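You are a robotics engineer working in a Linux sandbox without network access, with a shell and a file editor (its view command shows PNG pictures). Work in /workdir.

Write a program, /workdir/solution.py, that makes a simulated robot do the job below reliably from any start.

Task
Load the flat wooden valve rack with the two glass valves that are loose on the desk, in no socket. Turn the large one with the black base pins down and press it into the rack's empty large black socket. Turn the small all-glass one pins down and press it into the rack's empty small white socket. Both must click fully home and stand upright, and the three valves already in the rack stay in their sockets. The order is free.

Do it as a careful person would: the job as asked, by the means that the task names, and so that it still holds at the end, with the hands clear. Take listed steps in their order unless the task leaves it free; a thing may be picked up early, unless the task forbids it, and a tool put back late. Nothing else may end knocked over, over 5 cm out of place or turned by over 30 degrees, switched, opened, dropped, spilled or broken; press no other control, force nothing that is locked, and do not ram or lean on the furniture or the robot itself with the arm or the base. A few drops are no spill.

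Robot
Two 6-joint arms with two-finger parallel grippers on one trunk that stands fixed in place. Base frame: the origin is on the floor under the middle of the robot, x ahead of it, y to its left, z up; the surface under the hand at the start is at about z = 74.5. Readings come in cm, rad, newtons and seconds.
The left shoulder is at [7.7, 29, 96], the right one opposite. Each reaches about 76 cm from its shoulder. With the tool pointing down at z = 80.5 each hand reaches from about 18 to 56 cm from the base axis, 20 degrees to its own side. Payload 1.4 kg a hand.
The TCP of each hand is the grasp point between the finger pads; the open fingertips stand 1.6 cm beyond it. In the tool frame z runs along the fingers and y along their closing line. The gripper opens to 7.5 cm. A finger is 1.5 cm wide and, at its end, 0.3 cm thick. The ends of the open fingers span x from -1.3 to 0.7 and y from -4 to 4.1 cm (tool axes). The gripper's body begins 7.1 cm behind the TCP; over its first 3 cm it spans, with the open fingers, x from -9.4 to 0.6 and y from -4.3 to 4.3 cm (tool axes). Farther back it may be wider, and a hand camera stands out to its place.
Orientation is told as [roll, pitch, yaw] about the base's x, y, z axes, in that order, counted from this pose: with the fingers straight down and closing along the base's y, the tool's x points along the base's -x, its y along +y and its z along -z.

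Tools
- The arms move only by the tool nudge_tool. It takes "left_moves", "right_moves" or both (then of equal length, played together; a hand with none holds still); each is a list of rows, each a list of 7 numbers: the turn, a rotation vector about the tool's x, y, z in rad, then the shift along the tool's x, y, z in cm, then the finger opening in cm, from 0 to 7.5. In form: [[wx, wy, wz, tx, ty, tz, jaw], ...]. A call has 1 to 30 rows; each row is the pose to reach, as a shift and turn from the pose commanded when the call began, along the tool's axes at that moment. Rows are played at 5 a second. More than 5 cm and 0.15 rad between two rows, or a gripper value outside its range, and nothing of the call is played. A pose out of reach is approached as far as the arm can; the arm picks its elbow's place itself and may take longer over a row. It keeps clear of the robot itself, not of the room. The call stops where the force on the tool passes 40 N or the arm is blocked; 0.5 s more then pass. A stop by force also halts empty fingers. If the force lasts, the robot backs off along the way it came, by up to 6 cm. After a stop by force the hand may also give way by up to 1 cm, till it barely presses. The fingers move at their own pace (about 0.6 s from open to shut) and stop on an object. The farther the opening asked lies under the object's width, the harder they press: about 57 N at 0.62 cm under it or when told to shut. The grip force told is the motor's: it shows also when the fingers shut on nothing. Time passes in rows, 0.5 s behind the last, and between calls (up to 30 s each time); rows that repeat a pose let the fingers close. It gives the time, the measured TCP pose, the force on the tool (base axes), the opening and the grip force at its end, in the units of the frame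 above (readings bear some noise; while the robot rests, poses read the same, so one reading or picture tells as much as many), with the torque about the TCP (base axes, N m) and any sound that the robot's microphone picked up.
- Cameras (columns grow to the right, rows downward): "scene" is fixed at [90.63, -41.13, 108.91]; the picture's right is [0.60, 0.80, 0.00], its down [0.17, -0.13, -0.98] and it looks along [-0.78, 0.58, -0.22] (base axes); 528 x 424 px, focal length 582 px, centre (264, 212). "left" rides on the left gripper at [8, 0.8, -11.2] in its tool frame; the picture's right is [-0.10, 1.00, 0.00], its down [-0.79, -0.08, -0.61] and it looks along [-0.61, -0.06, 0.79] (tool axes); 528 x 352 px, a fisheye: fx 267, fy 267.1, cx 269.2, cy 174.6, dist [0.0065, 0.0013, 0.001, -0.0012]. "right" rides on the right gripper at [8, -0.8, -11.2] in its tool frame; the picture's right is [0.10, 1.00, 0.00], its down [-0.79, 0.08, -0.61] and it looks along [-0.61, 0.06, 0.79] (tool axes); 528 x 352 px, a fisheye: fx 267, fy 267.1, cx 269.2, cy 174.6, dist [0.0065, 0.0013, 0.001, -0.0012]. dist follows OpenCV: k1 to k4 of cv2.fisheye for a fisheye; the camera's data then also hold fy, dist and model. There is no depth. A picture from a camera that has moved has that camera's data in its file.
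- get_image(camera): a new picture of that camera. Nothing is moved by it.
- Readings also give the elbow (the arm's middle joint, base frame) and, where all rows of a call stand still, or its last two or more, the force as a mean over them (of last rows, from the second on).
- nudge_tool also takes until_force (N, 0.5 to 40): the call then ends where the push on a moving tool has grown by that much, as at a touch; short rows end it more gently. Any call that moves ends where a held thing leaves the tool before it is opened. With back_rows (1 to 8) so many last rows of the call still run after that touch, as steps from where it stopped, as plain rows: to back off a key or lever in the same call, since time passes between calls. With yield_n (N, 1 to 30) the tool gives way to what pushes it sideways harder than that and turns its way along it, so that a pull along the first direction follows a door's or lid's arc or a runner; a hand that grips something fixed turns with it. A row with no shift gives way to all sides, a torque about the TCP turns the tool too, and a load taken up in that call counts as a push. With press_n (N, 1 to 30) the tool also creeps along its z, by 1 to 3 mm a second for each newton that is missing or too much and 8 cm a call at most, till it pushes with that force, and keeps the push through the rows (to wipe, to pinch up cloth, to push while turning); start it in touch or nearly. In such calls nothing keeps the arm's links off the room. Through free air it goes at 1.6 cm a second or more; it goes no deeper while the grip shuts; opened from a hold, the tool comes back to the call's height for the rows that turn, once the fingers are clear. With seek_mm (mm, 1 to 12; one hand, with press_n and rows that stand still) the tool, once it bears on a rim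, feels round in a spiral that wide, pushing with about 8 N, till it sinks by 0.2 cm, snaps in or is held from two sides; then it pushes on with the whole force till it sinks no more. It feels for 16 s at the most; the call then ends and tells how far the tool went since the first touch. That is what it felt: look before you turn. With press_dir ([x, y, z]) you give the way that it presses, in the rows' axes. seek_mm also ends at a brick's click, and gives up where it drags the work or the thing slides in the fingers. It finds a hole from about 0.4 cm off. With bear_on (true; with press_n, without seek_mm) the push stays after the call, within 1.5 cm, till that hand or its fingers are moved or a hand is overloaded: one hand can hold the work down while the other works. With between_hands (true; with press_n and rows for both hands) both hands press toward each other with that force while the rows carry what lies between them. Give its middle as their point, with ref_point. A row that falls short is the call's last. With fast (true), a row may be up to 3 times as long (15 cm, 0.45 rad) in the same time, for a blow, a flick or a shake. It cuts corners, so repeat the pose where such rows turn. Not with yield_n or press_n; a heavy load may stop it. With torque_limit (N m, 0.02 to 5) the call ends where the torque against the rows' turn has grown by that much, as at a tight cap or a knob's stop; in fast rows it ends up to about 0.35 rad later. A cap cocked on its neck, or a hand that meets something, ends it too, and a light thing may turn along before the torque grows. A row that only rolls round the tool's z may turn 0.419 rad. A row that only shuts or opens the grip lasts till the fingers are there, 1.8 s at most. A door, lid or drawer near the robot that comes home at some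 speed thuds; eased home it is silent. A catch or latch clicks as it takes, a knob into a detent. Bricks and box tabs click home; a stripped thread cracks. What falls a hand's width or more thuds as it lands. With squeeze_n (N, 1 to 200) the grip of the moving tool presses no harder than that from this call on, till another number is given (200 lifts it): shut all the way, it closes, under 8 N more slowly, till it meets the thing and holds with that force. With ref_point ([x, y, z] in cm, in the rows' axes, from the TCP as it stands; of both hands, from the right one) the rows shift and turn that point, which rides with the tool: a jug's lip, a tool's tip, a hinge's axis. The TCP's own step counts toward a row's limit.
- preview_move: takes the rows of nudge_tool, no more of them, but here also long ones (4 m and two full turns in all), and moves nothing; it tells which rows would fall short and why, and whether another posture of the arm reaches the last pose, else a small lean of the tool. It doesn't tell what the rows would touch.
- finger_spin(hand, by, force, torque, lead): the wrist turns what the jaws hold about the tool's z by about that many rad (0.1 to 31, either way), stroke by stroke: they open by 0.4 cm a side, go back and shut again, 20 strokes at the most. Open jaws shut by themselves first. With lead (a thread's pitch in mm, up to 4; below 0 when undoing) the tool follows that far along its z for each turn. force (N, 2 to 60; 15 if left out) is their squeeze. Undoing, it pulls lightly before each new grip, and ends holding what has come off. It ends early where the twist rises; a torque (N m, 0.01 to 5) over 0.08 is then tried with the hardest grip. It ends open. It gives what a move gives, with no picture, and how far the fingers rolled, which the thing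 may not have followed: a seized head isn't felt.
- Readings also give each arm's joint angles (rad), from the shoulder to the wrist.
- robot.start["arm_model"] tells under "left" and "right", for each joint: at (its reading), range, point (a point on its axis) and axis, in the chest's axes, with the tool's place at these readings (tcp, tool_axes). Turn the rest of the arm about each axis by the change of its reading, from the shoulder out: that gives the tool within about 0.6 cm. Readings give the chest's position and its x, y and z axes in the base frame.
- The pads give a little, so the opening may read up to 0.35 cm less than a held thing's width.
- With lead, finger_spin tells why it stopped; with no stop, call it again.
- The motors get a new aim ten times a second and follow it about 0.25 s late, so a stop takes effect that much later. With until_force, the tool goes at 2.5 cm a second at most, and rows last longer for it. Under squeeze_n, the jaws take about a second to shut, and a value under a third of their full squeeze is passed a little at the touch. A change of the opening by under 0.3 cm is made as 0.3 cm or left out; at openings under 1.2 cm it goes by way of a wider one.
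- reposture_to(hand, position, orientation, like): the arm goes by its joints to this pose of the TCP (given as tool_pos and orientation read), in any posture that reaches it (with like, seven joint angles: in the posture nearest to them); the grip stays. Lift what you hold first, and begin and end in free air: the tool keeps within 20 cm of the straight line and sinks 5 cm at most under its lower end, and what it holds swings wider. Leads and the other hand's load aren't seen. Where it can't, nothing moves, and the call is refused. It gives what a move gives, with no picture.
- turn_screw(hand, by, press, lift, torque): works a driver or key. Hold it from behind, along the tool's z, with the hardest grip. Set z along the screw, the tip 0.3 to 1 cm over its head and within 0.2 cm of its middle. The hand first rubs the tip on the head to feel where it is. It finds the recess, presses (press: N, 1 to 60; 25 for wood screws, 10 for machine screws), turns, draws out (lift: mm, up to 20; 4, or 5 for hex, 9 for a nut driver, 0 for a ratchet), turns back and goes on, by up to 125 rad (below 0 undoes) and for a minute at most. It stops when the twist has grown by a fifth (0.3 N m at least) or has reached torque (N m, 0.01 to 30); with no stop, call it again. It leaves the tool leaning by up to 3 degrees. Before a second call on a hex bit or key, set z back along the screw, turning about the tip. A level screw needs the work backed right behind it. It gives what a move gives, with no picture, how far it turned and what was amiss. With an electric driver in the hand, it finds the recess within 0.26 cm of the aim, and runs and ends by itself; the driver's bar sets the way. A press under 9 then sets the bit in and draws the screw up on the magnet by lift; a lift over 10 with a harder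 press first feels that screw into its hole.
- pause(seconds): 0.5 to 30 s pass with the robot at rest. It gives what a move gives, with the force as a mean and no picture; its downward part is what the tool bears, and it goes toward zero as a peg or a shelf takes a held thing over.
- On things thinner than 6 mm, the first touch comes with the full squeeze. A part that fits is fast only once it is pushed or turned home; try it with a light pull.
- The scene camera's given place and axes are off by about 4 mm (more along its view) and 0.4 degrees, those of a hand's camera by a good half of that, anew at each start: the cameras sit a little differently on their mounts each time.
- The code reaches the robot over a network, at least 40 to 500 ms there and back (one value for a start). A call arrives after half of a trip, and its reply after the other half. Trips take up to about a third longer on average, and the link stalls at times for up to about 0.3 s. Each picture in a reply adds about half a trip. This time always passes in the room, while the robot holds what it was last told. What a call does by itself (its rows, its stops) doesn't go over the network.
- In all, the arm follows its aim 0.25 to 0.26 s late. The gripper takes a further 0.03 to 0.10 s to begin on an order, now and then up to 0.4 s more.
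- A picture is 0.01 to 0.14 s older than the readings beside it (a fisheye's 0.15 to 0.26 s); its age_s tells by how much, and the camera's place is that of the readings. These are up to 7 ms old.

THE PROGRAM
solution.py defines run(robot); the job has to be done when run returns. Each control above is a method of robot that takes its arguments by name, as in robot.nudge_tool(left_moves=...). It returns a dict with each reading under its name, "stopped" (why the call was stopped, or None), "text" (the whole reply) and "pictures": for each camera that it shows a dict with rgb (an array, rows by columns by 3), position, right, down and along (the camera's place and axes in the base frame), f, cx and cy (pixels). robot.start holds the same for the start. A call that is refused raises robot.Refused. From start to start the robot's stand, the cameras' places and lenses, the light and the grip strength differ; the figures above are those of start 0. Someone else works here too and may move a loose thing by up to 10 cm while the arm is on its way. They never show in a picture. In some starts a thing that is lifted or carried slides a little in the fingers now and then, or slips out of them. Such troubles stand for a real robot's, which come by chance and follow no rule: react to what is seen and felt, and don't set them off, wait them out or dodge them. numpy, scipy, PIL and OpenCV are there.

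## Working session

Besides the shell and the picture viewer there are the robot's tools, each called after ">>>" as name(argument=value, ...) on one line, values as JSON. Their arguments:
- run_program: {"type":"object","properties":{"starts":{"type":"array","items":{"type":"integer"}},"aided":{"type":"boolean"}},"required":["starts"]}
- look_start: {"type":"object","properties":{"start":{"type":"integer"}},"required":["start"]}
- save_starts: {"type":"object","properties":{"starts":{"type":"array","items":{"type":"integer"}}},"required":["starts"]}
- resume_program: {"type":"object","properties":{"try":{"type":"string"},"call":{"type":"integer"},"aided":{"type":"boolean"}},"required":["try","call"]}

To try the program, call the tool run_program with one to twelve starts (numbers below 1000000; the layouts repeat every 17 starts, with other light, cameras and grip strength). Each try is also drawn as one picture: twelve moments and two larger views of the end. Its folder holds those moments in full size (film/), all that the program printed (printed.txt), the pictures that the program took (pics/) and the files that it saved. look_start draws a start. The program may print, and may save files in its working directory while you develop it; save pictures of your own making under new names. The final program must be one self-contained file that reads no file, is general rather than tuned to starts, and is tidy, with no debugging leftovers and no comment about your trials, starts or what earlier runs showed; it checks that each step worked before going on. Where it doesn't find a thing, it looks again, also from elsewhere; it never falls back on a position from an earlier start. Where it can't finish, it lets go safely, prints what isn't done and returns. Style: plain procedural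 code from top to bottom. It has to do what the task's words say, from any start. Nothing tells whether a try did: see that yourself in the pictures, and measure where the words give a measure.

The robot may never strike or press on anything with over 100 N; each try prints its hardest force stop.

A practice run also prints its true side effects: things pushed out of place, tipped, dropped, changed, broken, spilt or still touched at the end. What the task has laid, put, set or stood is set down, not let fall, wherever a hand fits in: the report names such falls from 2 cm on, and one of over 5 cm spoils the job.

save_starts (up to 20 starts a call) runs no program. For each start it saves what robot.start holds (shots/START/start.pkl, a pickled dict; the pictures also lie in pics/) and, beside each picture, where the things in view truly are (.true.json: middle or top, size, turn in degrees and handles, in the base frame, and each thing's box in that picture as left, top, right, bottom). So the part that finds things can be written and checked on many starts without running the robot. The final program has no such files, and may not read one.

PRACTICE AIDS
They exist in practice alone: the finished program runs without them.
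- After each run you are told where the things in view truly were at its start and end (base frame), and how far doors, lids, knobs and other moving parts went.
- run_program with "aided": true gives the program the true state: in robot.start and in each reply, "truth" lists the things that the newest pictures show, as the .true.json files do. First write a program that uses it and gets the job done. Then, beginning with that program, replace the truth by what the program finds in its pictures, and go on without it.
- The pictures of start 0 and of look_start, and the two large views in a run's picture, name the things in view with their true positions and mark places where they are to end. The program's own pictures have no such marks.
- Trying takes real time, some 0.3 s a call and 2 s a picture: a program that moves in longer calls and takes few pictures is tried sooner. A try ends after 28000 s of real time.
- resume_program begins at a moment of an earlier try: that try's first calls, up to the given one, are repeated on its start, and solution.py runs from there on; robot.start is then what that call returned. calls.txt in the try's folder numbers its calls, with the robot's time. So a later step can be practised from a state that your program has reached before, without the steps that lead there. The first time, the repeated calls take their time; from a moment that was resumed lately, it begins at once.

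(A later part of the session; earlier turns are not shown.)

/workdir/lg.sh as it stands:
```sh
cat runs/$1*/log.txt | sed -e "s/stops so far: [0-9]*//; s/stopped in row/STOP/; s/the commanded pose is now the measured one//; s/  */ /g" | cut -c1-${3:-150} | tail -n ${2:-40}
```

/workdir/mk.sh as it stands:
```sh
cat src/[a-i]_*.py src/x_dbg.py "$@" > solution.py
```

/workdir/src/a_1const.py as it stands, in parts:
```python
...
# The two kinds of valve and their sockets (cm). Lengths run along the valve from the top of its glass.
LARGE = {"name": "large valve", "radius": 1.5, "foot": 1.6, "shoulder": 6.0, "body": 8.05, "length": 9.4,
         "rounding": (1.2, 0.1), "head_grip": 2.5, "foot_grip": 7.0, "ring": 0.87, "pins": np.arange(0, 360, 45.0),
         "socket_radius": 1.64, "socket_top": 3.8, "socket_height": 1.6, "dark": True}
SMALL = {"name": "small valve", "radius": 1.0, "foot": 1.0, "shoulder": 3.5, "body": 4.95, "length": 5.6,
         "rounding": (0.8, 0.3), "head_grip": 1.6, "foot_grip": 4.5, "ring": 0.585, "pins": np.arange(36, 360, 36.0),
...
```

```bash
cd /workdir; cat src/f_valve.py src/g_plan.py
```

```text
# ---------------------------------------------------------------- finding the valves

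def outline(kind, camera, middles, axes):
    """Points on the outlines of valves (middles, axes toward the pins) as a camera sees them, with their normals."""
    tops, axes = (middles - axes * kind["length"] / 2)[:, None], axes[:, None]
    side = unit(np.cross(axes, tops - camera))
    along = np.linspace(kind["rounding"][0], kind["body"] - kind["rounding"][1], 16)[:, None]
    radius = np.where(along > kind["shoulder"], kind["foot"], kind["radius"])
    points = [tops + along * axes + sign * radius * side for sign in (-1, 1)]
    normals = [sign * side + 0 * along for sign in (-1, 1)]
    arc = np.radians(np.linspace(20, 160, 9))[:, None]
    for end, sign in ((0, -1), (-1, 1)):
        middle, rounding = tops + along[end] * axes, kind["rounding"][end]
        normal = np.cos(arc) * side + sign * np.sin(arc) * unit(np.cross(middle - camera, side))
        across = unit(normal - (normal * axes).sum(-1, keepdims=True) * axes)
        points.append(middle + (radius[end] - rounding) * across + rounding * normal)
        normals.append(normal)
    return np.concatenate(points, 1), np.concatenate(normals, 1)


def outline_scores(kind, views, middles, axes, blur):
    """For each picture, valve and point of its outline: how well an edge shows there, and whether it is in sight."""
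    return np.stack([edge_score(view, *outline(kind, view["c"], middles, axes), blur) for view in views], 1)


def evidence(kind, views, middles, axes, blur=0):
    """How surely each of many valves is there: both of its sides and ends must show in all pictures."""
    scores, seen = outline_scores(kind, views, middles, axes, blur)
    found, seen = (np.add.reduceat(values, [0, 16, 32, 41], -1) for values in (np.clip(scores, 0, 0.8), seen))
    logs = (seen * np.log((found + 0.3) / (seen + 1.5))).sum((0, 2))
    return np.exp((logs - 4) / (seen.sum((0, 2)) + 1))


def fit_valve(kind, views, valve, spread):
    """The valve's ends and the evidence for it, near a first guess. The spread is that of its middle and of its axis."""
    middle, axis, spread = valve.mean(0), axis_of(valve), np.array(spread)

    def score(changes, blur):
        total, seen = outline_scores(kind, views, middle + changes[:, :3], unit(axis + changes[:, 3:]), blur).sum((1, 3))
        return total / (seen + 20) - 0.006 * ((changes / spread) ** 2).sum(1)

    rough = best_of(lambda changes: score(changes, 1.5), np.zeros(6), spread, rounds=6, count=500)[0]
    change = best_of(lambda changes: score(changes, 0), rough, 0.3 * spread, rounds=10)[0]
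    middle, axis = middle + change[:3], unit(axis + change[3:])
    return middle + np.outer([-0.5, 0.5], axis) * kind["length"], evidence(kind, views, middle[None], axis[None])[0]


def desk_spread(valve, shift):
    """The spread of a valve that stands or lies on the desk."""
    swing = 0.005 if axis_of(valve)[2] > 0.7 else 0.3 * shift
    return [shift, shift, 0.1, swing, swing, 0.01]


def odd_votes(views, points):
    """How much each point stands out from the wood around it, over all pictures."""
    total, seen = 0, 1
    for view in views:
        image = cv2.GaussianBlur(view["rgb"], (0, 0), 0.8)
        change = np.log(image + 25) - np.log(cv2.medianBlur(image.astype(np.uint8), 61) + np.float32(25))
        odd = np.clip(np.linalg.norm(change - 0.6 * change.mean(2, keepdims=True), axis=2) / 0.12 - 0.3, 0, 1)
        pixels = project(view, points)
        total += sample(cv2.GaussianBlur(odd, (0, 0), 1.5) * view["free"], pixels)
        seen += sample(view["free"], pixels)
    return total / seen


def find_valve(kind, views):
    """The ends of the loose valve of this kind, on its head or on its side, or None."""
    random = np.random.default_rng(0)
    x, y = np.meshgrid(np.arange(20, 62, 0.25), np.arange(-38, 42, 0.25), indexing="ij")
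    cells = np.stack([x, y, state["desk"] + 0 * x], -1)
    for lying in (False, True):
        heights = [kind["foot"]] if lying else np.linspace(1, kind["body"], 5)
        votes = odd_votes(views, np.stack([cells + height * UP for height in heights])).mean(0)
        peaks = (votes - cv2.GaussianBlur(votes, (0, 0), 12) > 0.12) & (ground(cells, 0) <= state["desk"])
        spots = cells[cv2.dilate(peaks.astype(np.uint8), np.ones((5, 5))) > 0]
        if not len(spots):
            continue
        if lying:
            middles = random.choice(spots, 30000) + kind["foot"] * UP
            axes = circle(1, random.uniform(0, 360, len(middles)))
        else:
            middles = spots + kind["length"] / 2 * UP
            axes = np.tile(UP, (len(middles), 1))
        scores, fits = evidence(kind, views, middles, axes, 1.5), []
        for _ in range(4):
            k = scores.argmax()
            scores[(np.linalg.norm(middles - middles[k], axis=1) < 1.5) & (axes @ axes[k] > 0.9)] = -1
            valve = middles[k] + np.outer([-0.5, 0.5], axes[k]) * kind["length"]
            fits.append(fit_valve(kind, views, valve, desk_spread(valve, 0.4)))
        valve, score = max(fits, key=lambda fit: fit[1])
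        log('find',kind['name'],lying,len(spots),valve.mean(0),axis_of(valve),np.array([f[1] for f in fits])) #DBG
        if score > 0.45:
            return valve
    return None


# ---------------------------------------------------------------- planning

def reach_margin(hand, R, p, back):
    """How far the joints stay from their ends at a pose and at `back` cm behind it."""
    return np.minimum(inverse(hand, R, p)[1], inverse(hand, R, p - back * R[..., 2])[1])


def press_heading(hand, kind):
    """The heading for pressing: along the arm, as far as the valves beside the socket allow."""
    outward = state["sockets"][kind["name"]][:3] - forward(hand, read_joints(hand))[2][0]
    square = heading_of(rack_axes()[1])
    return np.clip(heading_of(outward), square - 38, square + 38)


def press_margin(hand, kind, lean):
    """How well a hand that holds the valve by its head at this lean reaches the socket."""
    places = state["sockets"][kind["name"]][:3] + np.outer(kind["length"] - kind["head_grip"] + np.array([-1, 4]), UP)
    return inverse(hand, leaning(press_heading(hand, kind), lean), places)[1].min()


def press_lean(hand, kind):
    """The least lean at which a hand reaches the socket with ease, or None."""
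    return next((lean for lean in range(22, 44, 3) if press_margin(hand, kind, lean) > 0.6), None)


def grasp(kind, valve, end, roll, lean):
    """The tool's pose for taking a valve by one end ("head" or "foot")."""
    axis = axis_of(valve)
    R = axes_along(axis if end == "foot" else -axis) @ leaning(roll, lean)
    return R, valve[0] + (kind[end + "_grip"] - 0.4 * (abs(lean) > 60 and end == "foot")) * axis


def desk_grasp(kind, valve, *choice):
    """The same, drawn back so that the fingertips stay off the desk."""
    R, p = grasp(kind, valve, *choice)
    lowest = (np.vstack(hand_parts(2 * kind["foot"] + 2)[:2]) @ R.T + p)[:, 2].min()
    return R, p - R[:, 2] * np.clip(state["desk"] + 0.35 - lowest, 0, 1.2)


def plan_pick(kind, valve, opening):
    """The hand, end, roll and lean that take a loose valve with the most room, so that it can be brought home."""
    points, options = hand_points(opening), []
    leans = {hand: press_lean(hand, kind) for hand in HANDS}
    for end, roll, lean in product(("foot", "head"), range(0, 360, 15), (20, 35, 62, 75, 90, -62, -75, -90)):
        R, p = desk_grasp(kind, valve, end, roll, lean)
        if R[2, 2] > -0.7 or abs(R[2, 1]) > 0.1:
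            continue
        room = sum(headroom(points @ R.T + p, margin) > 0.1 for margin in (0.3, 1.5, 3.0))
        for hand in HANDS:
            margin, last_lean = reach_margin(hand, R, p, 7), leans[OTHER[hand] if end == "foot" else hand]
            if room and last_lean and margin > 0.08:
                merit = min(margin, 0.4) + 0.1 * room - 0.003 * abs(lean) - 0.03 * last_lean - 0.3 * (end == "head")
                options.append((merit - 0.03 * np.abs(inverse(hand, R, p)[0][5]), hand, end, roll, lean))
    if not options:
        raise Setback("no hand can get at it")
    log('pick',*max(options)) #DBG
    return max(options)[1:]


def held_end(kind):
    return "head" if -state["held"][0] @ axis_of(state["held"]) < kind["body"] / 2 else "foot"


def plan_handover(kind, giver, end):
    """A low pose for the giver, and the taker's grasp of the given end in the giver's tool frame."""
    taker, width = OTHER[giver], 2 * kind["radius"]
    own = cKDTree(np.vstack([hand_points(width + extra, 0.4) for extra in (0, 2)]))
    other = np.vstack([hand_points(width + extra, 0.4) for extra in (0, 2.5)])
    lean = (press_lean(taker, kind) or 30) if end == "head" else 20
    grasps = [grasp(kind, state["held"], end, roll, lean) for roll in range(0, 360, 10)]
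    gaps = np.array([own.query(other @ R.T + p, distance_upper_bound=0.6)[0].min(initial=0.6) for R, p in grasps])
    log('gaps',''.join(str(int(10*g)) for g in gaps),lean) #DBG
    random, count, points, options = np.random.default_rng(0), 60000, hand_points(5.0), []
    Rs = Rotation.from_quat(random.normal(size=(count, 4))).as_matrix()
    ps = random.uniform([28, -12, state["desk"] + 10], [42, 16, state["desk"] + 28], (count, 3))
    margins = reach_margin(giver, Rs, ps, 7)
    Rs, ps, margins = Rs[margins > 0.12], ps[margins > 0.12], margins[margins > 0.12]
    for gap, (R, p) in zip(gaps, grasps):
        if gap < gaps.max() - 0.15:
            continue
        Rt, pt = Rs @ R, ps + Rs @ p
        both = np.minimum(margins, reach_margin(taker, Rt, pt, 10))
        merits = np.minimum(both, 0.25) + gap - 0.01 * ps[:, 2]
        for k in np.argsort(-merits)[:40]:
            placed = np.vstack([points @ Rs[k].T + ps[k], points @ Rt[k].T + pt[k]])
            if both[k] > 0.12 and headroom(placed, 4.0) > 3:
                options.append((merits[k], Rs[k], ps[k], R, p))
                break
    if not options:
        raise Setback("the hands cannot meet")
    return max(options, key=lambda option: option[0])[1:]


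def plan_viewpoint(hand, target, heading, keep_off):
    """The pose with the nearest view of a target from about this heading, clear of the desk and of some points."""
    options = []
    for yaw, lean, y, z in product(range(-60, 61, 10), (35, 42, 50, 58), range(-9, 10, 3), (6, 8, 10, 13, 16, 20)):
        R = leaning(heading + yaw, lean)
        sight = R @ ([2, y, z] - CAMERA.mean(0))
        slope = np.degrees(np.arcsin(-unit(sight)[2]))
        cost = np.linalg.norm(sight) + 0.25 * abs(heading_of(sight) - heading) + 0.3 * abs(slope - 29) + 0.1 * abs(y)
        options.append((cost, R, target - R @ [2, y, z]))
    points, others = hand_points(7.5), cKDTree(keep_off)
    for _, R, p in sorted(options, key=lambda option: option[0]):
        placed = points @ R.T + p
        if reach_margin(hand, R, p, 5) > 0.1 and headroom(placed, 1.5) > 2 and others.query(placed)[0].min() > 2.5:
            return R, p
    raise Setback("the free hand cannot get a view of the socket")


def upright(heading, tip):
    """The tool's pose that holds the valve pins down with their tip at a point."""
    R = leaning(heading, 0) @ align(axis_of(state["held"]), UP)
    return R, tip - R @ state["held"][1]
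```

```bash
cd /workdir; cat src/h_insert.py src/i_steps.py src/x_dbg.py
```

```text
# ---------------------------------------------------------------- pressing a valve in

def held_valve():
    R, p = true_pose(state["holder"])
    return state["held"] @ R.T + p


def hold(hand, valve):
    """Notes where a valve is in a hand; the pads keep it midway between them."""
    R, p = true_pose(hand)
    state["holder"], state["held"] = hand, (valve - p) @ R * [1, 0, 1]


def descend(hand, heading, tip):
    """Brings the pins down to a point. Each joint makes its last turn the same way every time, so that friction
    and play repeat, and what is left of them is trimmed out of the next try."""
    steps = [(0.8, 0), (1.4, 0.5), (1.4, 1), (1.4, 1), (1.3, 0.5), (1.0, 0.2), (0.7, 0), (0.45, 0), (0.25, 0), (0.1, 0), (0, 0)]
    goals = [as_read(hand, *upright(heading, tip + height * UP)) + share * WIND_UP for height, share in steps]
    drive(hand, [goal + state["trim"] for goal in goals])
    state["trim"] = np.clip(state["trim"] + goals[-1] - read_joints(hand), -0.015, 0.015)
    log('    descend',held_valve()[1]-tip,'trim',np.degrees(state['trim'])) #DBG
    return held_valve()[1]


def line_up(kind, hand, heading):
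    """Holds the valve over its socket and measures both, with its own hand's camera and the other's from the side."""
    for attempt in range(4):
        socket = state["sockets"][kind["name"]]
        descend(hand, heading, socket[:3] + 3 * UP)
        own, side = look(hand), look(OTHER[hand])
        socket, score = fit_socket(kind, [own], socket, [0.4, 0.4, 0.15, 3])
        seen, side_score = fit_socket(kind, [side], socket, [0.6, 0.6, 0.6, 3])
        log('  anchors',socket-state["sockets"][kind["name"]],score,seen-socket,side_score) #DBG
        if min(score, side_score) < 4:
            raise Setback("its socket is no longer where it was seen")
        ray = unit(seen[:3] - side["c"])
        side["c"] = side["c"] + np.cross(ray, np.cross(socket[:3] - seen[:3], ray))
        R, p = true_pose(hand)
        views = [dict(view, R=R.T @ view["R"], c=(view["c"] - p) @ R) for view in (own, side)]
        before = state["held"] - np.outer([0.5, -0.5], [0, 1, 0]) * (state["held"][0, 1] - state["held"][1, 1])
        held, sure = fit_valve(kind, views, before, [0.35, 0.12, 0.35, 0.05, 0.004, 0.05])
        log('  lined',held-before,np.degrees(R@axis_of(held))[:2],sure,'mid',held.mean(0)@R.T+p-socket[:3],'ROLL',np.degrees(R[2,1])) #DBG
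        state["held"], state["sockets"][kind["name"]] = held, socket
        if attempt and np.abs(held - before).max() < 0.2:
            break


def press(hand, heading, spot):
    """Sets the pins down on a spot and, as long as they sink, presses ever harder and rocks the valve a little
    until it clicks. False if the pins only stand on the socket's top."""
    def goal(height, rock=np.eye(3)):
        tip = np.r_[spot[:2], height]
        R, p = upright(heading, tip)
        return as_read(hand, rock @ R, tip + rock @ (p - tip)) + state["trim"]

    drive(hand, [goal(spot[2] + height) for height in (0.25, 0.1, -0.05, -0.2, -0.35, -0.6, -0.9)])
    first = max(held_valve()[1, 2], spot[2] - 0.35)
    log('    touch',held_valve()[1]-spot) #DBG
    rocks = [turn(vector) for vector in circle(np.radians(1.0), np.arange(0, 360, 60))] + [np.eye(3)]
    for force in (5, 9, 12, 15, 18, 21, 24, 26):
        drive(hand, [goal(held_valve()[1, 2], rock) for rock in rocks], force)
        sunk = first - held_valve()[1, 2]
        log('    press',force,held_valve()[1]-spot,sunk) #DBG
        if state["clicked"] or (force > 5 and sunk < 0.045 * (force - 2)):
            break
    for share in (0.5, 0.2, 0):
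        drive(hand, [goal(held_valve()[1, 2] + 0.1)], share * force)
    return sunk > 0.045 * (force - 2)


def press_in(kind, hand, heading):
    """Tries spot after spot, each time where the hole is likeliest to be after the misses so far."""
    x, y = np.meshgrid(*[np.arange(-0.6, 0.61, 0.02)] * 2)
    spots = state["sockets"][kind["name"]][:3] + np.stack([x, y, 0 * x], -1).reshape(-1, 3)
    chance = (1 + (x * x + y * y) / 0.2 ** 2) ** -2
    for _ in range(10):
        spot = spots[cv2.GaussianBlur(chance, (0, 0), 3).argmax()]
        for _ in range(3):
            landed = descend(hand, heading, spot + 0.4 * UP)
            if np.linalg.norm((landed - spot)[:2]) < 0.07:
                break
        log('   spot',spot-state["sockets"][kind["name"]][:3]) #DBG
        if press(hand, heading, spot) or state["clicked"]:
            return
        misses = np.linalg.norm((spots - landed)[:, :2], axis=1).reshape(x.shape)
        chance *= 1 - 0.9 * np.exp(-(misses / 0.11) ** 4)


# ---------------------------------------------------------------- the steps

def pick_up(kind):
    """Takes a loose valve by one end, after a close look at where it now is."""
    valve = state["loose"].pop(kind["name"])
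    opening = 2 * kind["foot"] + 4
    hand, *choice = plan_pick(kind, valve, opening)
    set_jaw(hand, 7.5)
    R, p = desk_grasp(kind, valve, *choice)
    travel(hand, R, p - 7 * R[:, 2])
    views = []
    for back, shift in ((3, 0.6), (0, 0.3)):
        views.append(look(hand))
        valve, sure = fit_valve(kind, views, valve, desk_spread(valve, shift))
        log('  near',valve.mean(0),axis_of(valve),sure) #DBG
        if sure < 0.4:
            raise Setback("it is no longer where it was seen")
        R, p = desk_grasp(kind, valve, *choice)
        state["jaw"][hand] = opening
        move(hand, R, p - back * R[:, 2], step=1.2, within=0.3 if back else 0.15)
    width = set_jaw(hand, 0, squeeze_n=30)
    if abs(width - 2 * kind["foot"]) > 0.45:
        set_jaw(hand, opening)
        back_off(hand, 10)
        raise Setback("the fingers did not close on it")
    hold(hand, valve)
    move(hand, R, p + 4 * UP, step=1.5)


def hand_over(kind):
    """Passes the valve to the other hand, which takes it by its free end."""
    giver = state["holder"]
    taker, width = OTHER[giver], 2 * kind["foot"]
    end = "head" if held_end(kind) == "foot" else "foot"
    Rg, pg, R, p = plan_handover(kind, giver, end)
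    log('handover',pg,Rg@axis_of(state['held']),reach_margin(giver,Rg,pg,6),reach_margin(taker,Rg@R,pg+Rg@p,10)) #DBG
    travel(giver, Rg, pg)
    Rg, pg = true_pose(giver)
    R, p, valve = Rg @ R, pg + Rg @ p, held_valve()
    set_jaw(taker, 7.5)
    travel(taker, R, p - 10 * R[:, 2])
    views = [look(taker)]
    move(taker, R, p - 4.5 * R[:, 2], within=0.3)
    views.append(look(taker))
    look(giver) #DBG
    seen, sure = fit_valve(kind, views, valve, [0.4, 0.4, 0.4, 0.06, 0.06, 0.06])
    log('  offered',(seen-valve)@R,sure) #DBG
    if sure > 0.3:
        R, valve = align(axis_of(valve), axis_of(seen)) @ R, seen
    state["jaw"][taker] = width + 2.5
    move(taker, R, valve[0] + kind[end + "_grip"] * axis_of(valve), step=1.0, within=0.15)
    if abs(set_jaw(taker, 0, squeeze_n=50) - width) > 0.5:
        set_jaw(taker, width + 2.5)
        back_off(taker, 10)
        raise Setback("the other hand did not get hold of it")
    hold(taker, valve)
    set_jaw(giver, width + 2)
    back_off(giver, 7)
    state["jaw"][giver] = 7.5
    park(giver)


def insert(kind):
    """Carries the valve to its socket, presses it home and lets go."""
    hand, socket = state["holder"], state["sockets"][kind["name"]][:3]
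    heading, square = press_heading(hand, kind), heading_of(rack_axes()[1])
    R, p = upright(heading, socket)
    side = np.clip(heading + 70 * SIDE[hand], square - 45, square + 45)
    before = 4 * UP - circle(9, np.array(heading))
    way = np.vstack([carried_points(hand) @ R.T + p + offset for offset in (0, 4 * UP, before)])
    viewpoint = plan_viewpoint(OTHER[hand], socket + 2 * UP, side, way)
    travel(hand, R, p + before)
    travel(OTHER[hand], *viewpoint)
    move(hand, R, p + 4 * UP)
    state["clicked"], state["trim"] = False, np.zeros(6)
    for _ in range(3):
        line_up(kind, hand, heading)
        press_in(kind, hand, heading)
        if state["clicked"]:
            break
    else:
        move(hand, R, p + 4 * UP)
        move(hand, R, p + before)
        raise Setback("it did not click into its socket")
    state["holder"] = None
    set_jaw(hand, 2 * kind["radius"] + 1.5)
    back_off(hand, 7)
    state["jaw"][hand] = 7.5
    back_off(hand, 2)
    seated = socket + np.outer([kind["body"], kind["body"] - kind["length"]], UP)
    valve, sure = fit_valve(kind, [look(camera) for camera in HANDS], seated, [0.3, 0.3, 0.3, 0.04, 0.04, 0.04])
    log('  seated',valve-seated,sure) #DBG
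    park(OTHER[hand])
    park(hand)


def run(robot):
    state.update(robot=robot, reading=robot.start, model=robot.start["arm_model"], desk=DESK_HEIGHT,
                 chest=np.array(robot.start["chest position"]), sockets={}, loose={}, holder=None, clicked=False)
    state.update(errors={hand: np.zeros(18) for hand in HANDS}, lead={hand: np.zeros(6) for hand in HANDS},
                 aim={hand: read_joints(hand) for hand in HANDS}, jaw={hand: 7.5 for hand in HANDS}, goal={})
    begin(robot) #DBG
    park("left")
    views = survey("right", SURVEY) + survey("left", SURVEY)
    calibrate(views, (40, 10, 6))
    state["sockets"] = {kind["name"]: find_socket(kind, views) for kind in KINDS}
    for kind in KINDS:
        state["loose"][kind["name"]] = find_valve(kind, views)
    for kind in KINDS:
        DBG['watch']='power valve' if kind is LARGE else 'driver valve' #DBG
        try:
            pick_up(kind)
            hand_over(kind)
            insert(kind)
        except Setback as setback:
            print(kind["name"], setback)
            log('SETBACK',setback) #DBG
            if state['holder']: return #DBG
            for h in HANDS: set_jaw(h,7.5);park(h) #DBG
            survey('right',SURVEY[:5]) #DBG
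            return


import pickle,os,time
np.set_printoptions(precision=2,suppress=True,linewidth=170)
DBG={'n':0,'calls':0}
def log(*a): print(*[('%.2f'%x if isinstance(x,(float,np.floating)) else str(x).replace('\n','')) for x in a],file=open('log.txt','a'))
def trace(hand,options,moves):
    pickle.dump((hand,options,moves,{k:v for k,v in state['reading'].items() if k!='pictures'}),open('moves.pkl','ab'))
    r=state['reading'];R,p=true_pose(hand);DBG['calls']+=1
    extra=[l for l in r['text'].split('\n') if not l.startswith(('clock','left_','right_','chest','left joints','right joints'))]
    tv=[(t['centre'],t['tilt']) for t in r.get('truth') or [] if t['name']==DBG.get('watch')]
    log('#%d %s t=%.0f'%(DBG['calls'],hand[0],r['clock']),p,'F',r[hand+'_wrist_force'],'j',r[hand+'_opening'],options or '',*tv,*extra)
def look(hand,tag='v'):
    r=state['robot'].get_image(camera=hand);DBG['n']+=1;DBG['calls']+=1
    d=dict(r['pictures'][hand]);d['read']={k:v for k,v in state['reading'].items() if k not in('pictures','arm_model')};d['truth']=r.get('truth');d['cam']=hand
    d['state']={k:state[k] for k in state if k not in('robot','reading','model','views')}
    import inspect;tag=[f.function for f in inspect.stack()[1:3] if f.function[0]!='<'][0]
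    pickle.dump(d,open('s%03d_%s_%s.pkl'%(DBG['n'],hand,tag),'wb'))
    log('#%d look'%DBG['calls'],DBG['n'],hand,tag)
    return make_view(hand,d)
def begin(robot):
    pickle.dump(robot.start,open('start.pkl','wb'))
```

```bash
cd /workdir; sed -i 's/"radius": 1.5, "foot": 1.6/"radius": 1.53, "foot": 1.6/; s/"rounding": (1.2, 0.1)/"rounding": (1.15, 0.2)/; s/"radius": 1.0, "foot": 1.0, "shoulder": 3.5, "body": 4.95/"radius": 1.03, "foot": 1.03, "shoulder": 3.5, "body": 4.9/' src/a_1const.py; grep -n '"radius"' src/a_1const.py; sh mk.sh; python -c "import solution"; cat dev.py
```

```text
24:LARGE = {"name": "large valve", "radius": 1.53, "foot": 1.6, "shoulder": 6.0, "body": 8.05, "length": 9.4,
27:SMALL = {"name": "small valve", "radius": 1.03, "foot": 1.03, "shoulder": 3.5, "body": 4.9, "length": 5.6,
import sys,pickle,glob,time,os
exec(''.join(open('/workdir/src/'+f).read() for f in sorted(os.listdir('/workdir/src')) if f[1]=='_' and f[0] in 'abcdefghi' and f.endswith('.py')),globals())
np.set_printoptions(precision=2,suppress=True,linewidth=170)
def init(run):
    st=pickle.load(open(run+'/start.pkl','rb'))
    state.update(model=st['arm_model'],chest=np.array([0,0,96.0]),errors={h:np.zeros(18) for h in HANDS},desk=DESK_HEIGHT,reading=st,sockets={},loose={},holder=None)
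    return st
def loadv(f):
    d=pickle.load(open(f,'rb'));state['reading']=d['read'];v=make_view(d['cam'],d);v['truth']={t['name']:t for t in d['truth'] or []};v['file']=f
    return v
def draw(v,curves,sc=1.5,box=None):
    im=cv2.resize(v['rgb'][:,:,::-1].astype(np.uint8),None,fx=sc,fy=sc,interpolation=cv2.INTER_CUBIC)
    for P in curves:
        uv=np.round(((project(v,P)+.5)*sc-.5)*8).astype(np.int32)
        if len(uv)==1: cv2.circle(im,tuple(uv[0]),8,(0,0,255),-1,cv2.LINE_AA,3)
        else: cv2.polylines(im,[uv],False,(0,255,0),1,cv2.LINE_AA,3)
    if box is not None:
        u,h=project(v,box[0]),box[1];M=np.array([[1,0,-(u[0]-h)*sc],[0,1,-(u[1]-h)*sc]]).round()
        im=cv2.warpAffine(im,M,(round(2*h*sc),round(2*h*sc)))
    return im
def truth_curves(v):
    a=np.linspace(0,2*np.pi,30);out=[]
    for n,t in v['truth'].items():
        if n=='valve rack':
            x,y,_=t['centre'];C=np.array([[x-4.5,y-15,76.7],[x+4.5,y-15,76.7],[x+4.5,y+15,76.7],[x-4.5,y+15,76.7],[x-4.5,y-15,76.7]])
            out+=[np.linspace(C[i],C[i+1],20) for i in range(4)]
        elif ('valve' in n or 'socket' in n) and 'size' in t and 'tester' not in n:
            out+=[np.c_[t['centre'][0]+t['size'][0]/2*np.cos(a),t['centre'][1]+t['size'][0]/2*np.sin(a),z+0*a] for z in t['foot_top_z']]
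    return out
def mont(ims,nc,name='a'):
    ims=list(ims)
    while len(ims)%nc: ims.append(ims[0]*0)
    cv2.imwrite(f'/workdir/v/{name}.png',np.vstack([np.hstack(ims[i:i+nc]) for i in range(0,len(ims),nc)]))
def log(*a): print(*a)
def loadm(run):
    f=open(run+'/moves.pkl','rb');out=[]
    while True:
        try: out.append(pickle.load(f))
        except EOFError: return out
def jac(h,q):
    R,p,P,A=forward(h,q);return np.vstack([np.cross(A,p-P).T/100,A.T])
def L(run,n):
    f=glob.glob('runs/%s*/s%03d*'%(run,n))[0];d=pickle.load(open(f,'rb'))
    if 'model' not in state: init(os.path.dirname(f))
    state.update(d['state']);return loadv(f)
def show(kind,v,valve,h=60,sc=3,extra=[],centre=None):
    P=outline(kind,v['c'],valve.mean(0)[None],axis_of(valve)[None])[0][0]
    w=dict(v,rgb=v['rgb']*(0.6+0.4*v['free'][...,None]))
    return draw(w,[p[None] for p in P]+extra,sc,(valve.mean(0) if centre is None else centre,h))
def sock_curves(kind,s):
    return [s[:3]+circle(kind['socket_radius'],np.arange(0,361,10.))]+[p[None] for p in s[:3]+circle(kind['ring'],s[3]+kind['pins'])]
def lineup(run,n,k):
    own,side=L(run,n),L(run,n+1);socket=state['sockets'][k['name']]
    s,sc=fit_socket(k,[own],socket,[.4,.4,.15,3]);s2,sc2=fit_socket(k,[side],s,[.6,.6,.6,3]);ray=unit(s2[:3]-side['c']);side['c']=side['c']+np.cross(ray,np.cross(s[:3]-s2[:3],ray))
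    R,p=true_pose(own['hand']);views=[dict(v,R=R.T@v['R'],c=(v['c']-p)@R) for v in(own,side)]
    held,sure=fit_valve(k,views,state['held']*[1,0,1],[0.35, 0.12, 0.35, 0.05, 0.004, 0.05]);V=held@R.T+p
    t=own['truth'].get('power valve' if k is LARGE else 'driver valve');T=own['truth']['right octal rack socket' if k is LARGE else 'right noval rack socket']
    info=(n,'%.1f %.1f'%(sc,sc2),'err',V.mean(0)-s[:3]-(np.array(t['centre'])-T['centre']-[0,0,k['socket_height']/2]),'tilt %.1f'%np.degrees(np.arccos(-axis_of(V)[2])),t['tilt'],'%.2f'%sure)
    return views,held,info,(own,side,V,s)
```

>>> run_program(starts=[0,1,2], aided=true)

```text
start 0: the program ran to its end; ended at 896 s after 380 calls; force stops 0; side effects: none; picture: runs/027_start0/film.png
truly, at the start (base frame, cm): right octal rack socket middle [53.0, 5.0, 77.5], turned -90.0 degrees; right noval rack socket middle [53.5, -6.0, 77.1], turned -90.0 degrees; power valve middle [38.0, 2.0, 79.2], turned -90.0 degrees; driver valve middle [38.0, -12.0, 77.3], turned -90.0 degrees; spare rectifier valve middle [53.0, 11.0, 81.5], turned -90.0 degrees; spare power valve middle [53.0, 17.0, 81.7], turned -90.0 degrees; glass fuse middle [48.7, 1.0, 77.9], turned -90.0 degrees; blackened fuse middle [48.7, -3.5, 77.9], turned -90.0 degrees; valve rack middle [51.5, 5.0, 75.6], turned -90.0 degrees; spare preamp valve middle [53.5, -0.5, 79.8], turned -90.0 degrees; glass beaker middle [58.0, 25.5, 80.0], turned -90.0 degrees; valve type knob middle [66.1, 7.0, 82.9], turned to -0.0 degrees (shut -50.0, open 100.0); dummy load middle [55.7, -34.0, 78.1], turned -90.0 degrees; lid middle [62.5, 36.0, 85.3], turned -80.0 degrees; speaker plug middle [47.8, -42.0, 75.2], turned -177.0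 degrees; amplifier plug middle [65.5, -22.8, 79.3], turned -90.0 degrees
truly, at the end (base frame, cm): right octal rack socket middle [53.1, 5.0, 77.5], turned -90.0 degrees; right noval rack socket middle [53.6, -6.0, 77.1], turned -90.0 degrees; speaker plug middle [47.8, -42.0, 75.2], turned -177.0 degrees; paint brush middle [52.0, 44.0, 75.3], turned -82.0 degrees; dummy load middle [55.7, -34.0, 78.1], turned -90.0 degrees; spare power valve middle [53.0, 17.0, 81.7], turned -90.0 degrees; lid middle [62.5, 36.0, 85.3], turned -80.0 degrees; glass beaker middle [58.0, 25.5, 80.0], turned -90.0 degrees; alcohol bottle middle [62.5, 36.0, 80.1], turned -80.0 degrees; spare rectifier valve middle [53.0, 11.0, 81.5], turned -90.0 degrees; speaker lead middle [52.4, -56.5, 74.8]; power valve middle [53.1, 5.0, 81.7], turned 59.0 degrees; amplifier plug middle [65.5, -22.8, 79.3], turned -90.0 degrees; driver valve middle [53.6, -6.0, 79.7], turned 16.0 degrees; blackened fuse middle [48.8, -3.5, 77.9], turned -90.0 degrees; amplifier cord middle [61.1, -57.8, 76.8]
truly, parts that move: valve type knob turns from -50 (shut) to 100 (open) degrees: -0 at the start, -0 to -0 on the way, -0 at the end; test button slides from 0 (shut) to 2 (open) mm: -0 at the start, -0 to -0 on the way, -0 at the end; bench outlet switch turns from -12 (shut) to 12 (open) degrees: -12 at the start, -12 to -12 on the way, -12 at the end; valve tester switch turns from -12 (shut) to 12 (open) degrees: -12 at the start, -12 to -12 on the way, -12 at the end

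start 1: the program ran to its end; ended at 655 s after 283 calls; force stops 0; side effects: none; picture: runs/027_start1/film.png
truly, at the start (base frame, cm): right octal rack socket middle [53.0, 15.0, 77.5], turned -90.0 degrees; right noval rack socket middle [53.5, 4.0, 77.1], turned -90.0 degrees; power valve middle [38.0, 12.0, 79.2], turned -90.0 degrees; driver valve middle [38.0, -2.0, 77.3], turned -90.0 degrees; spare rectifier valve middle [53.0, 21.0, 81.5], turned -90.0 degrees; spare power valve middle [53.0, 27.0, 81.7], turned -90.0 degrees; spare preamp valve middle [53.5, 9.5, 79.8], turned -90.0 degrees; valve rack middle [51.5, 15.0, 75.6], turned -90.0 degrees; dummy load middle [55.8, -24.0, 78.1], turned -90.0 degrees; speaker plug middle [47.8, -32.0, 75.2], turned -177.0 degrees; amplifier plug middle [65.5, -12.8, 79.3], turned -90.0 degrees; glass beaker middle [58.0, 35.5, 80.0], turned -90.0 degrees; bench outlet switch middle [65.9, -5.0, 78.4], turned to -12.0 degrees (shut -12.0, open 12.0); valve type knob middle [66.1, 17.0, 82.9], turned to -0.0 degrees (shut -50.0, open 100.0); valve tester switch middle [66.4, 25.0, 82.3], turned to -12.0 degrees (shut -12.0, open 12.0); test button middle [66.7, 5.5, 82.2], slid to -0.0 (shut 0.0, open 0.2)
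truly, at the end (base frame, cm): right octal rack socket middle [53.0, 15.0, 77.5], turned -90.0 degrees; right noval rack socket middle [53.4, 4.0, 77.1], turned -90.0 degrees; speaker plug middle [47.8, -32.0, 75.2], turned -177.0 degrees; spare power valve middle [53.0, 27.0, 81.7], turned -90.0 degrees; spare rectifier valve middle [53.0, 21.0, 81.5], turned -90.0 degrees; dummy load middle [55.8, -24.0, 78.1], turned -90.0 degrees; speaker lead middle [52.4, -46.5, 74.8]; glass beaker middle [58.0, 35.5, 80.0], turned -90.0 degrees; power valve middle [53.0, 15.0, 81.7], turned 87.0 degrees; lid middle [62.5, 46.0, 85.3], turned -80.0 degrees; paint brush middle [52.0, 54.0, 75.3], turned -82.0 degrees; glass fuse middle [48.6, 11.0, 77.9], turned -90.0 degrees; valve rack middle [51.5, 15.0, 75.6], turned -90.0 degrees; alcohol bottle middle [62.5, 46.0, 80.1], turned -80.0 degrees; amplifier cord middle [61.1, -47.8, 76.8]; spare preamp valve middle [53.4, 9.5, 79.8], turned -90.0 degrees
truly, parts that move: bench outlet switch turns from -12 (shut) to 12 (open) degrees: -12 at the start, -12 to -12 on the way, -12 at the end; valve type knob turns from -50 (shut) to 100 (open) degrees: -0 at the start, -0 to -0 on the way, -0 at the end; valve tester switch turns from -12 (shut) to 12 (open) degrees: -12 at the start, -12 to -12 on the way, -12 at the end; test button slides from 0 (shut) to 2 (open) mm: -0 at the start, -0 to -0 on the way, -0 at the end

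start 2: the program ran to its end; ended at 498 s after 229 calls; force stops 0; side effects: none; picture: runs/027_start2/film.png
truly, at the start (base frame, cm): right octal rack socket middle [53.0, 10.0, 77.5], turned -90.0 degrees; right noval rack socket middle [53.5, -1.0, 77.1], turned -90.0 degrees; power valve middle [38.0, 7.0, 79.2], turned -90.0 degrees; driver valve middle [38.0, -7.0, 77.3], turned -90.0 degrees; spare rectifier valve middle [53.0, 16.0, 81.5], turned -90.0 degrees; spare power valve middle [53.0, 22.0, 81.7], turned -90.0 degrees; blackened fuse middle [48.7, 1.5, 77.9], turned -90.0 degrees; spare preamp valve middle [53.5, 4.5, 79.8], turned -90.0 degrees; valve rack middle [51.5, 10.0, 75.6], turned -90.0 degrees; glass beaker middle [58.0, 30.5, 80.0], turned -90.0 degrees; valve type knob middle [66.1, 12.0, 82.9], turned to -0.0 degrees (shut -50.0, open 100.0); valve tester switch middle [66.4, 20.0, 82.3], turned to -12.0 degrees (shut -12.0, open 12.0); test button middle [66.7, 0.5, 82.2], slid to -0.0 (shut 0.0, open 0.2); dummy load middle [55.7, -29.0, 78.1], turned -90.0 degrees
truly, at the end (base frame, cm): right octal rack socket middle [53.1, 10.0, 77.5], turned -90.0 degrees; right noval rack socket middle [53.6, -1.0, 77.1], turned -90.0 degrees; speaker plug middle [47.8, -37.0, 75.2], turned -177.0 degrees; spare power valve middle [53.0, 22.0, 81.7], turned -90.0 degrees; dummy load middle [55.7, -29.0, 78.1], turned -90.0 degrees; spare rectifier valve middle [53.0, 16.0, 81.5], turned -90.0 degrees; paint brush middle [52.0, 49.0, 75.3], turned -82.0 degrees; glass beaker middle [58.0, 30.5, 80.0], turned -90.0 degrees; lid middle [62.5, 41.0, 85.3], turned -80.0 degrees; speaker lead middle [52.4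, -51.5, 74.8]; power valve middle [53.1, 10.0, 81.7], turned 62.0 degrees; alcohol bottle middle [62.5, 41.0, 80.1], turned -80.0 degrees; valve rack middle [51.6, 10.0, 75.6], turned -90.0 degrees; glass fuse middle [48.8, 6.0, 77.9], turned -90.0 degrees; amplifier cord middle [61.1, -52.8, 76.8]; valve tester switch middle [66.4, 20.0, 82.3], turned to -12.0 degrees (shut -12.0, open 12.0)
truly, parts that move: valve type knob turns from -50 (shut) to 100 (open) degrees: -0 at the start, -0 to -0 on the way, -0 at the end; valve tester switch turns from -12 (shut) to 12 (open) degrees: -12 at the start, -12 to -12 on the way, -12 at the end; test button slides from 0 (shut) to 2 (open) mm: -0 at the start, -0 to -0 on the way, -0 at the end; bench outlet switch turns from -12 (shut) to 12 (open) degrees: -12 at the start, -12 to -12 on the way, -12 at the end
```

```bash
cd /workdir; sh lg.sh 027_start0 2000 140 | grep -v '^#' | grep -v '^ descend'
```

```text
socket [51.8 5.32 78.33 0.22] [ 1.27 14.05 0.94 0.43 0.76 -0.53]
socket [ 52.4 -5.55 77.68 235.18] [ 7.65 1.39 -0.03 -0.02 0.46 0.4 ]
find large valve False 4483 [36.99 2.22 79.26] [0. 0. 1.] [0.6 0.31 0.19 0.22]
find small valve False 7808 [ 37.12 -11.61 77.47] [0. 0. 1.] [0.63 0.31 0.25 0.23]
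pick -0.11 right foot 45 20
 near [36.85 2.28 79.08] [-0. 0. 1.] 0.53
 near [37.01 2.33 79.09] [-0. 0. 1.] 0.53
gaps 666666666666666666666666666666666666 25
handover [36.36 14.76 88.16] [ 0.25 -0.95 0.17] 0.36 0.25
 offered [[-0.37 0.26 0.97] [ 0.03 0.35 0.78]] 0.64
 anchors [ 0.27 0.13 -0.1 45.87] 16.69 [-0.02 0.28 -0.48 -0.11] 12.33
 lined [[ 0.48 -0.18 -1.05] [ 0.21 -0.16 -0.92]] [ 1.46 -0.72] 0.53 mid [-1.14 0.1 8.35] ROLL -0.06
 anchors [ 0.17 -0.08 -0.16 -0.84] 17.06 [-0.28 0.26 -0.26 0.44] 11.78
 lined [[ 0.13 -0.05 0.23] [-0.04 -0.02 0.3 ]] [ 0.82 -0.28] 0.47 mid [-0.13 0.02 7.61] ROLL -0.04
 anchors [ 0.14 -0.04 -0.05 0.38] 16.06 [-0.37 0.35 -0.23 -0.3 ] 12.13
 lined [[-0.22 -0.03 0.19] [-0.03 -0. 0.11]] [-1.5 0.81] 0.52 mid [-0.06 0.01 7.22] ROLL -0.17
 anchors [-0.09 -0. -0.09 1.03] 18.12 [-0.26 0.35 -0.18 -1.21] 12.08
 lined [[ 0.13 -0.01 0.08] [-0.05 0.01 0.15]] [ 1.21 -0.78] 0.53 mid [ 0.07 -0.02 7.84] ROLL -0.19
 spot [0. 0. 0.]
 touch [ 0.04 -0.15 -0.68]
 press 5 [-0.16 0.09 -1.45] 1.10
 press 9 [-0.21 0.1 -1.61] 1.26
 press 12 [-0.24 0.11 -1.72] 1.37
 press 15 [-0.31 0.1 -1.83] 1.48
 press 18 [-0.39 0. -1.87] 1.52
 seated [[ 0.18 0.23 -0.79] [ 0. 0.26 -0.78]] 0.48
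pick -0.02 left foot 300 20
 near [ 37.17 -12.1 77.37] [0. 0. 1.] 0.56
 near [ 37.21 -12.15 77.29] [0.01 0.01 1. ] 0.55
gaps 311110110135410010001001453101101111 22
handover [30.12 15.65 87.28] [-0.22 0.97 -0.07] 0.14 0.16
 offered [[ 0.04 0.33 0.39] [-0.06 -0.05 0.41]] 0.49
 anchors [ 0.23 -0.12 -0.06 -0.86] 11.89 [ 0.03 -0.29 -0.23 -1.53] 8.84
 lined [[ 0.28 0.13 -0.39] [ 0.1 0.14 -0.32]] [1.66 0.71] 0.50 mid [-0.72 0.13 6.01] ROLL -0.26
 anchors [ 0.01 0.02 0.03 -0.25] 12.21 [ 0.04 -0.35 -0.26 -0.91] 8.41
 lined [[ 0.03 -0.03 -0.06] [ 0.03 -0.02 -0.05]] [0.2 0.29] 0.49 mid [ 0.06 -0.13 6. ] ROLL 0.02
 spot [0. 0. 0.]
 touch [-0.05 0.19 -0.13]
 press 5 [-0.08 0.05 -0.21] 0.08
 press 9 [-0.14 0.04 -0.34] 0.21
 spot [0.06 0.1 0. ]
 touch [-0.04 -0.07 -0.03]
 press 5 [-0.11 -0.09 -0.18] 0.15
 press 9 [-0.14 -0.11 -0.31] 0.28
 spot [0.08 0.08 0. ]
 touch [-0.07 -0.05 -0.05]
 press 5 [-0.11 -0.09 -0.15] 0.10
 press 9 [-0.19 -0.04 -0.35] 0.30
 spot [-0.06 0.12 0. ]
 touch [0.29 0.19 0.01]
 press 5 [ 0.25 0.08 -0.07] 0.08
 press 9 [ 0.19 0.12 -0.13] 0.14
 spot [-0.06 0.12 0. ]
 touch [-0.09 -0.09 -0.04]
 press 5 [-0.26 0.05 -0.1 ] 0.06
 press 9 [-0.24 0.01 -0.2 ] 0.16
 spot [-0.04 -0.14 0. ]
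 touch [ 0.06 0.01 -0.06]
 press 5 [-0.06 0.04 -0.1 ] 0.05
 press 9 [-0.13 0.14 -0.22] 0.16
 spot [ 0.1 -0.12 0. ]
 touch [-0.03 0.05 0.02]
 press 5 [-0. -0.11 -0.05] 0.07
 press 9 [-0.1 -0.1 -0.14] 0.16
 spot [ 0.1 -0.12 0. ]
 touch [-0.05 0.23 -0.09]
 press 5 [-0.08 0.14 -0.19] 0.10
 press 9 [-0.18 0.14 -0.35] 0.25
 spot [-0.12 -0.04 0. ]
 touch [ 0.17 0.11 -0.09]
 press 5 [ 0.08 0.12 -0.2 ] 0.11
 press 9 [ 0.01 0.07 -0.34] 0.25
 spot [0.14 0.16 0. ]
 touch [ 0.05 0.1 -0.01]
 press 5 [ 0.01 0.05 -0.05] 0.04
 press 9 [-0.05 0.06 -0.14] 0.13
 anchors [ 0.11 0.07 -0.07 0.82] 12.16 [ 0.08 -0.28 -0.12 217.97] 8.52
 lined [[-0.15 0.01 0.04] [ 0. 0.01 -0.01]] [-1.54 -0.89] 0.47 mid [-0.07 -0.02 5.88] ROLL -0.08
 anchors [-0.02 -0.02 -0.06 -0.02] 12.14 [ 0.02 -0.2 -0.02 218.21] 8.75
 lined [[-0.05 -0.04 0.12] [ 0.04 -0.03 0.09]] [-1.05 -0.46] 0.49 mid [ 0.04 -0.02 5.64] ROLL 0.01
 spot [0. 0. 0.]
 touch [-0.13 0.1 -0.04]
 press 5 [-0.16 -0.04 -0.17] 0.13
 press 9 [-0.22 -0. -0.31] 0.27
 spot [-0.06 -0.06 0. ]
 touch [ 0.02 -0.01 -0.08]
 press 5 [-0.07 -0.01 -0.17] 0.09
 press 9 [-0.15 0.02 -0.31] 0.23
 spot [ 0.04 -0.12 0. ]
 touch [-0.17 0.05 -0. ]
 press 5 [-0.25 -0.01 -0.09] 0.09
 press 9 [-0.29 -0.06 -0.17] 0.16
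 spot [ 0.06 -0.1 0. ]
 touch [ 0.04 -0.06 0. ]
 press 5 [-0.12 0.03 -0.07] 0.08
 press 9 [-0.16 -0.02 -0.2 ] 0.21
 spot [-0.04 0.16 0. ]
 touch [0.01 0.11 0.02]
 press 5 [-0.13 0.08 -0.06] 0.07
 press 9 [-0.13 0.02 -0.19] 0.20
 spot [-0.12 -0.12 0. ]
 touch [ 0.01 0.06 -0.06]
 press 5 [-0.08 0.1 -0.19] 0.12
 press 9 [-0.17 0.1 -0.36] 0.29
 spot [0.14 0.14 0. ]
 touch [-0.04 0.14 -0.01]
 press 5 [-0.08 0.03 -0.06] 0.05
 press 9 [-0.14 0.05 -0.18] 0.17
 spot [ 0.16 -0.12 0. ]
 touch [-0.19 0.02 -0.09]
 press 5 [-0.28 0.04 -0.21] 0.13
 press 9 [-0.34 0.02 -0.35] 0.26
 spot [ 0.12 -0.16 0. ]
 touch [0.07 0.06 0.01]
 press 5 [-0.07 0.06 -0.07] 0.08
 press 9 [-0.05 0.02 -0.18] 0.19
 spot [ 0.12 -0.16 0. ]
 touch [ 0.09 0.04 -0.02]
 press 5 [-0.03 0.08 -0.07] 0.06
 press 9 [-0.13 0.09 -0.18] 0.16
 anchors [-0.03 -0. -0.01 0.22] 11.85 [ 0.07 -0.13 0. 220.32] 8.02
 lined [[ 0.07 0.04 -0.59] [-0.32 0.04 -0.44]] [3.68 2.03] 0.47 mid [-0.07 0.01 6.38] ROLL 0.03
 anchors [ 0.17 0.04 -0.01 0.16] 11.77 [ 0.08 -0.36 -0.08 218.79] 7.87
 lined [[-0.05 -0.03 0.51] [ 0.28 -0.04 0.39]] [-3.53 -1.65] 0.48 mid [-0.19 -0.05 5.31] ROLL 0.28
 anchors [-0.12 -0.06 0.03 0.38] 11.84 [ 0.11 -0.19 -0.08 219.2 ] 7.83
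 lined [[-0. 0. 0.01] [ 0.07 0. -0.02]] [-0.59 -0.49] 0.51 mid [ 0.05 -0.01 5.6 ] ROLL -0.14
 spot [0. 0. 0.]
 touch [0.17 0.14 0.03]
 press 5 [ 0.08 0.13 -0.03] 0.05
 press 9 [-0.01 0.17 -0.13] 0.16
 spot [-0.04 -0.02 0. ]
 touch [-0.11 0.06 -0.06]
 press 5 [-0.14 0.02 -0.12] 0.06
 press 9 [-0.24 0.05 -0.31] 0.24
 spot [-0.04 0.08 0. ]
 touch [-0.03 -0.12 -0.06]
 press 5 [-0.14 -0.08 -0.17] 0.10
 press 9 [-0.18 -0.12 -0.29] 0.23
 spot [ 0.08 -0.12 0. ]
 touch [0.1 0.01 0.06]
 press 5 [-0.06 0.11 -0.03] 0.08
 press 9 [-0.11 0.1 -0.13] 0.19
 spot [-0.16 0.04 0. ]
 touch [ 0.08 -0.07 0.01]
 press 5 [-0.05 -0.02 -0.14] 0.15
 press 9 [-0.11 0.02 -0.27] 0.28
 spot [ 0.02 -0.2 0. ]
 touch [-0.04 0.06 0.01]
 press 5 [-0.09 0.04 -0.02] 0.04
 press 9 [-0.16 0.02 -0.13] 0.14
 spot [0.1 0.18 0. ]
 touch [0.01 0.04 0.03]
 press 5 [-0.08 0.09 -0.02] 0.05
 press 9 [-0.14 0.08 -0.12] 0.15
 spot [ 0.2 -0.12 0. ]
 touch [0.04 0.03 0.01]
 press 5 [-0.06 0.07 -0.05] 0.07
 press 9 [-0.11 0.06 -0.14] 0.15
 spot [ 0.16 -0.16 0. ]
 touch [0.01 0.05 0.02]
 press 5 [-0.05 -0.02 -0.04] 0.06
 press 9 [-0.15 0.04 -0.15] 0.17
 spot [-0.1 0.02 0. ]
 touch [ 0.06 -0.04 0.01]
 press 5 [-0.07 -0.02 -0.18] 0.19
 press 9 [-0.1 -0.07 -0.31] 0.32
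 press 12 [-0.19 -0.02 -0.51] 0.52
 press 15 [-0.26 -0.02 -0.64] 0.65
 press 18 [-0.34 -0.13 -1.09] 1.09
 seated [[ 0.29 -0.09 -0.24] [ 0.29 -0.18 -0.23]] 0.51
```

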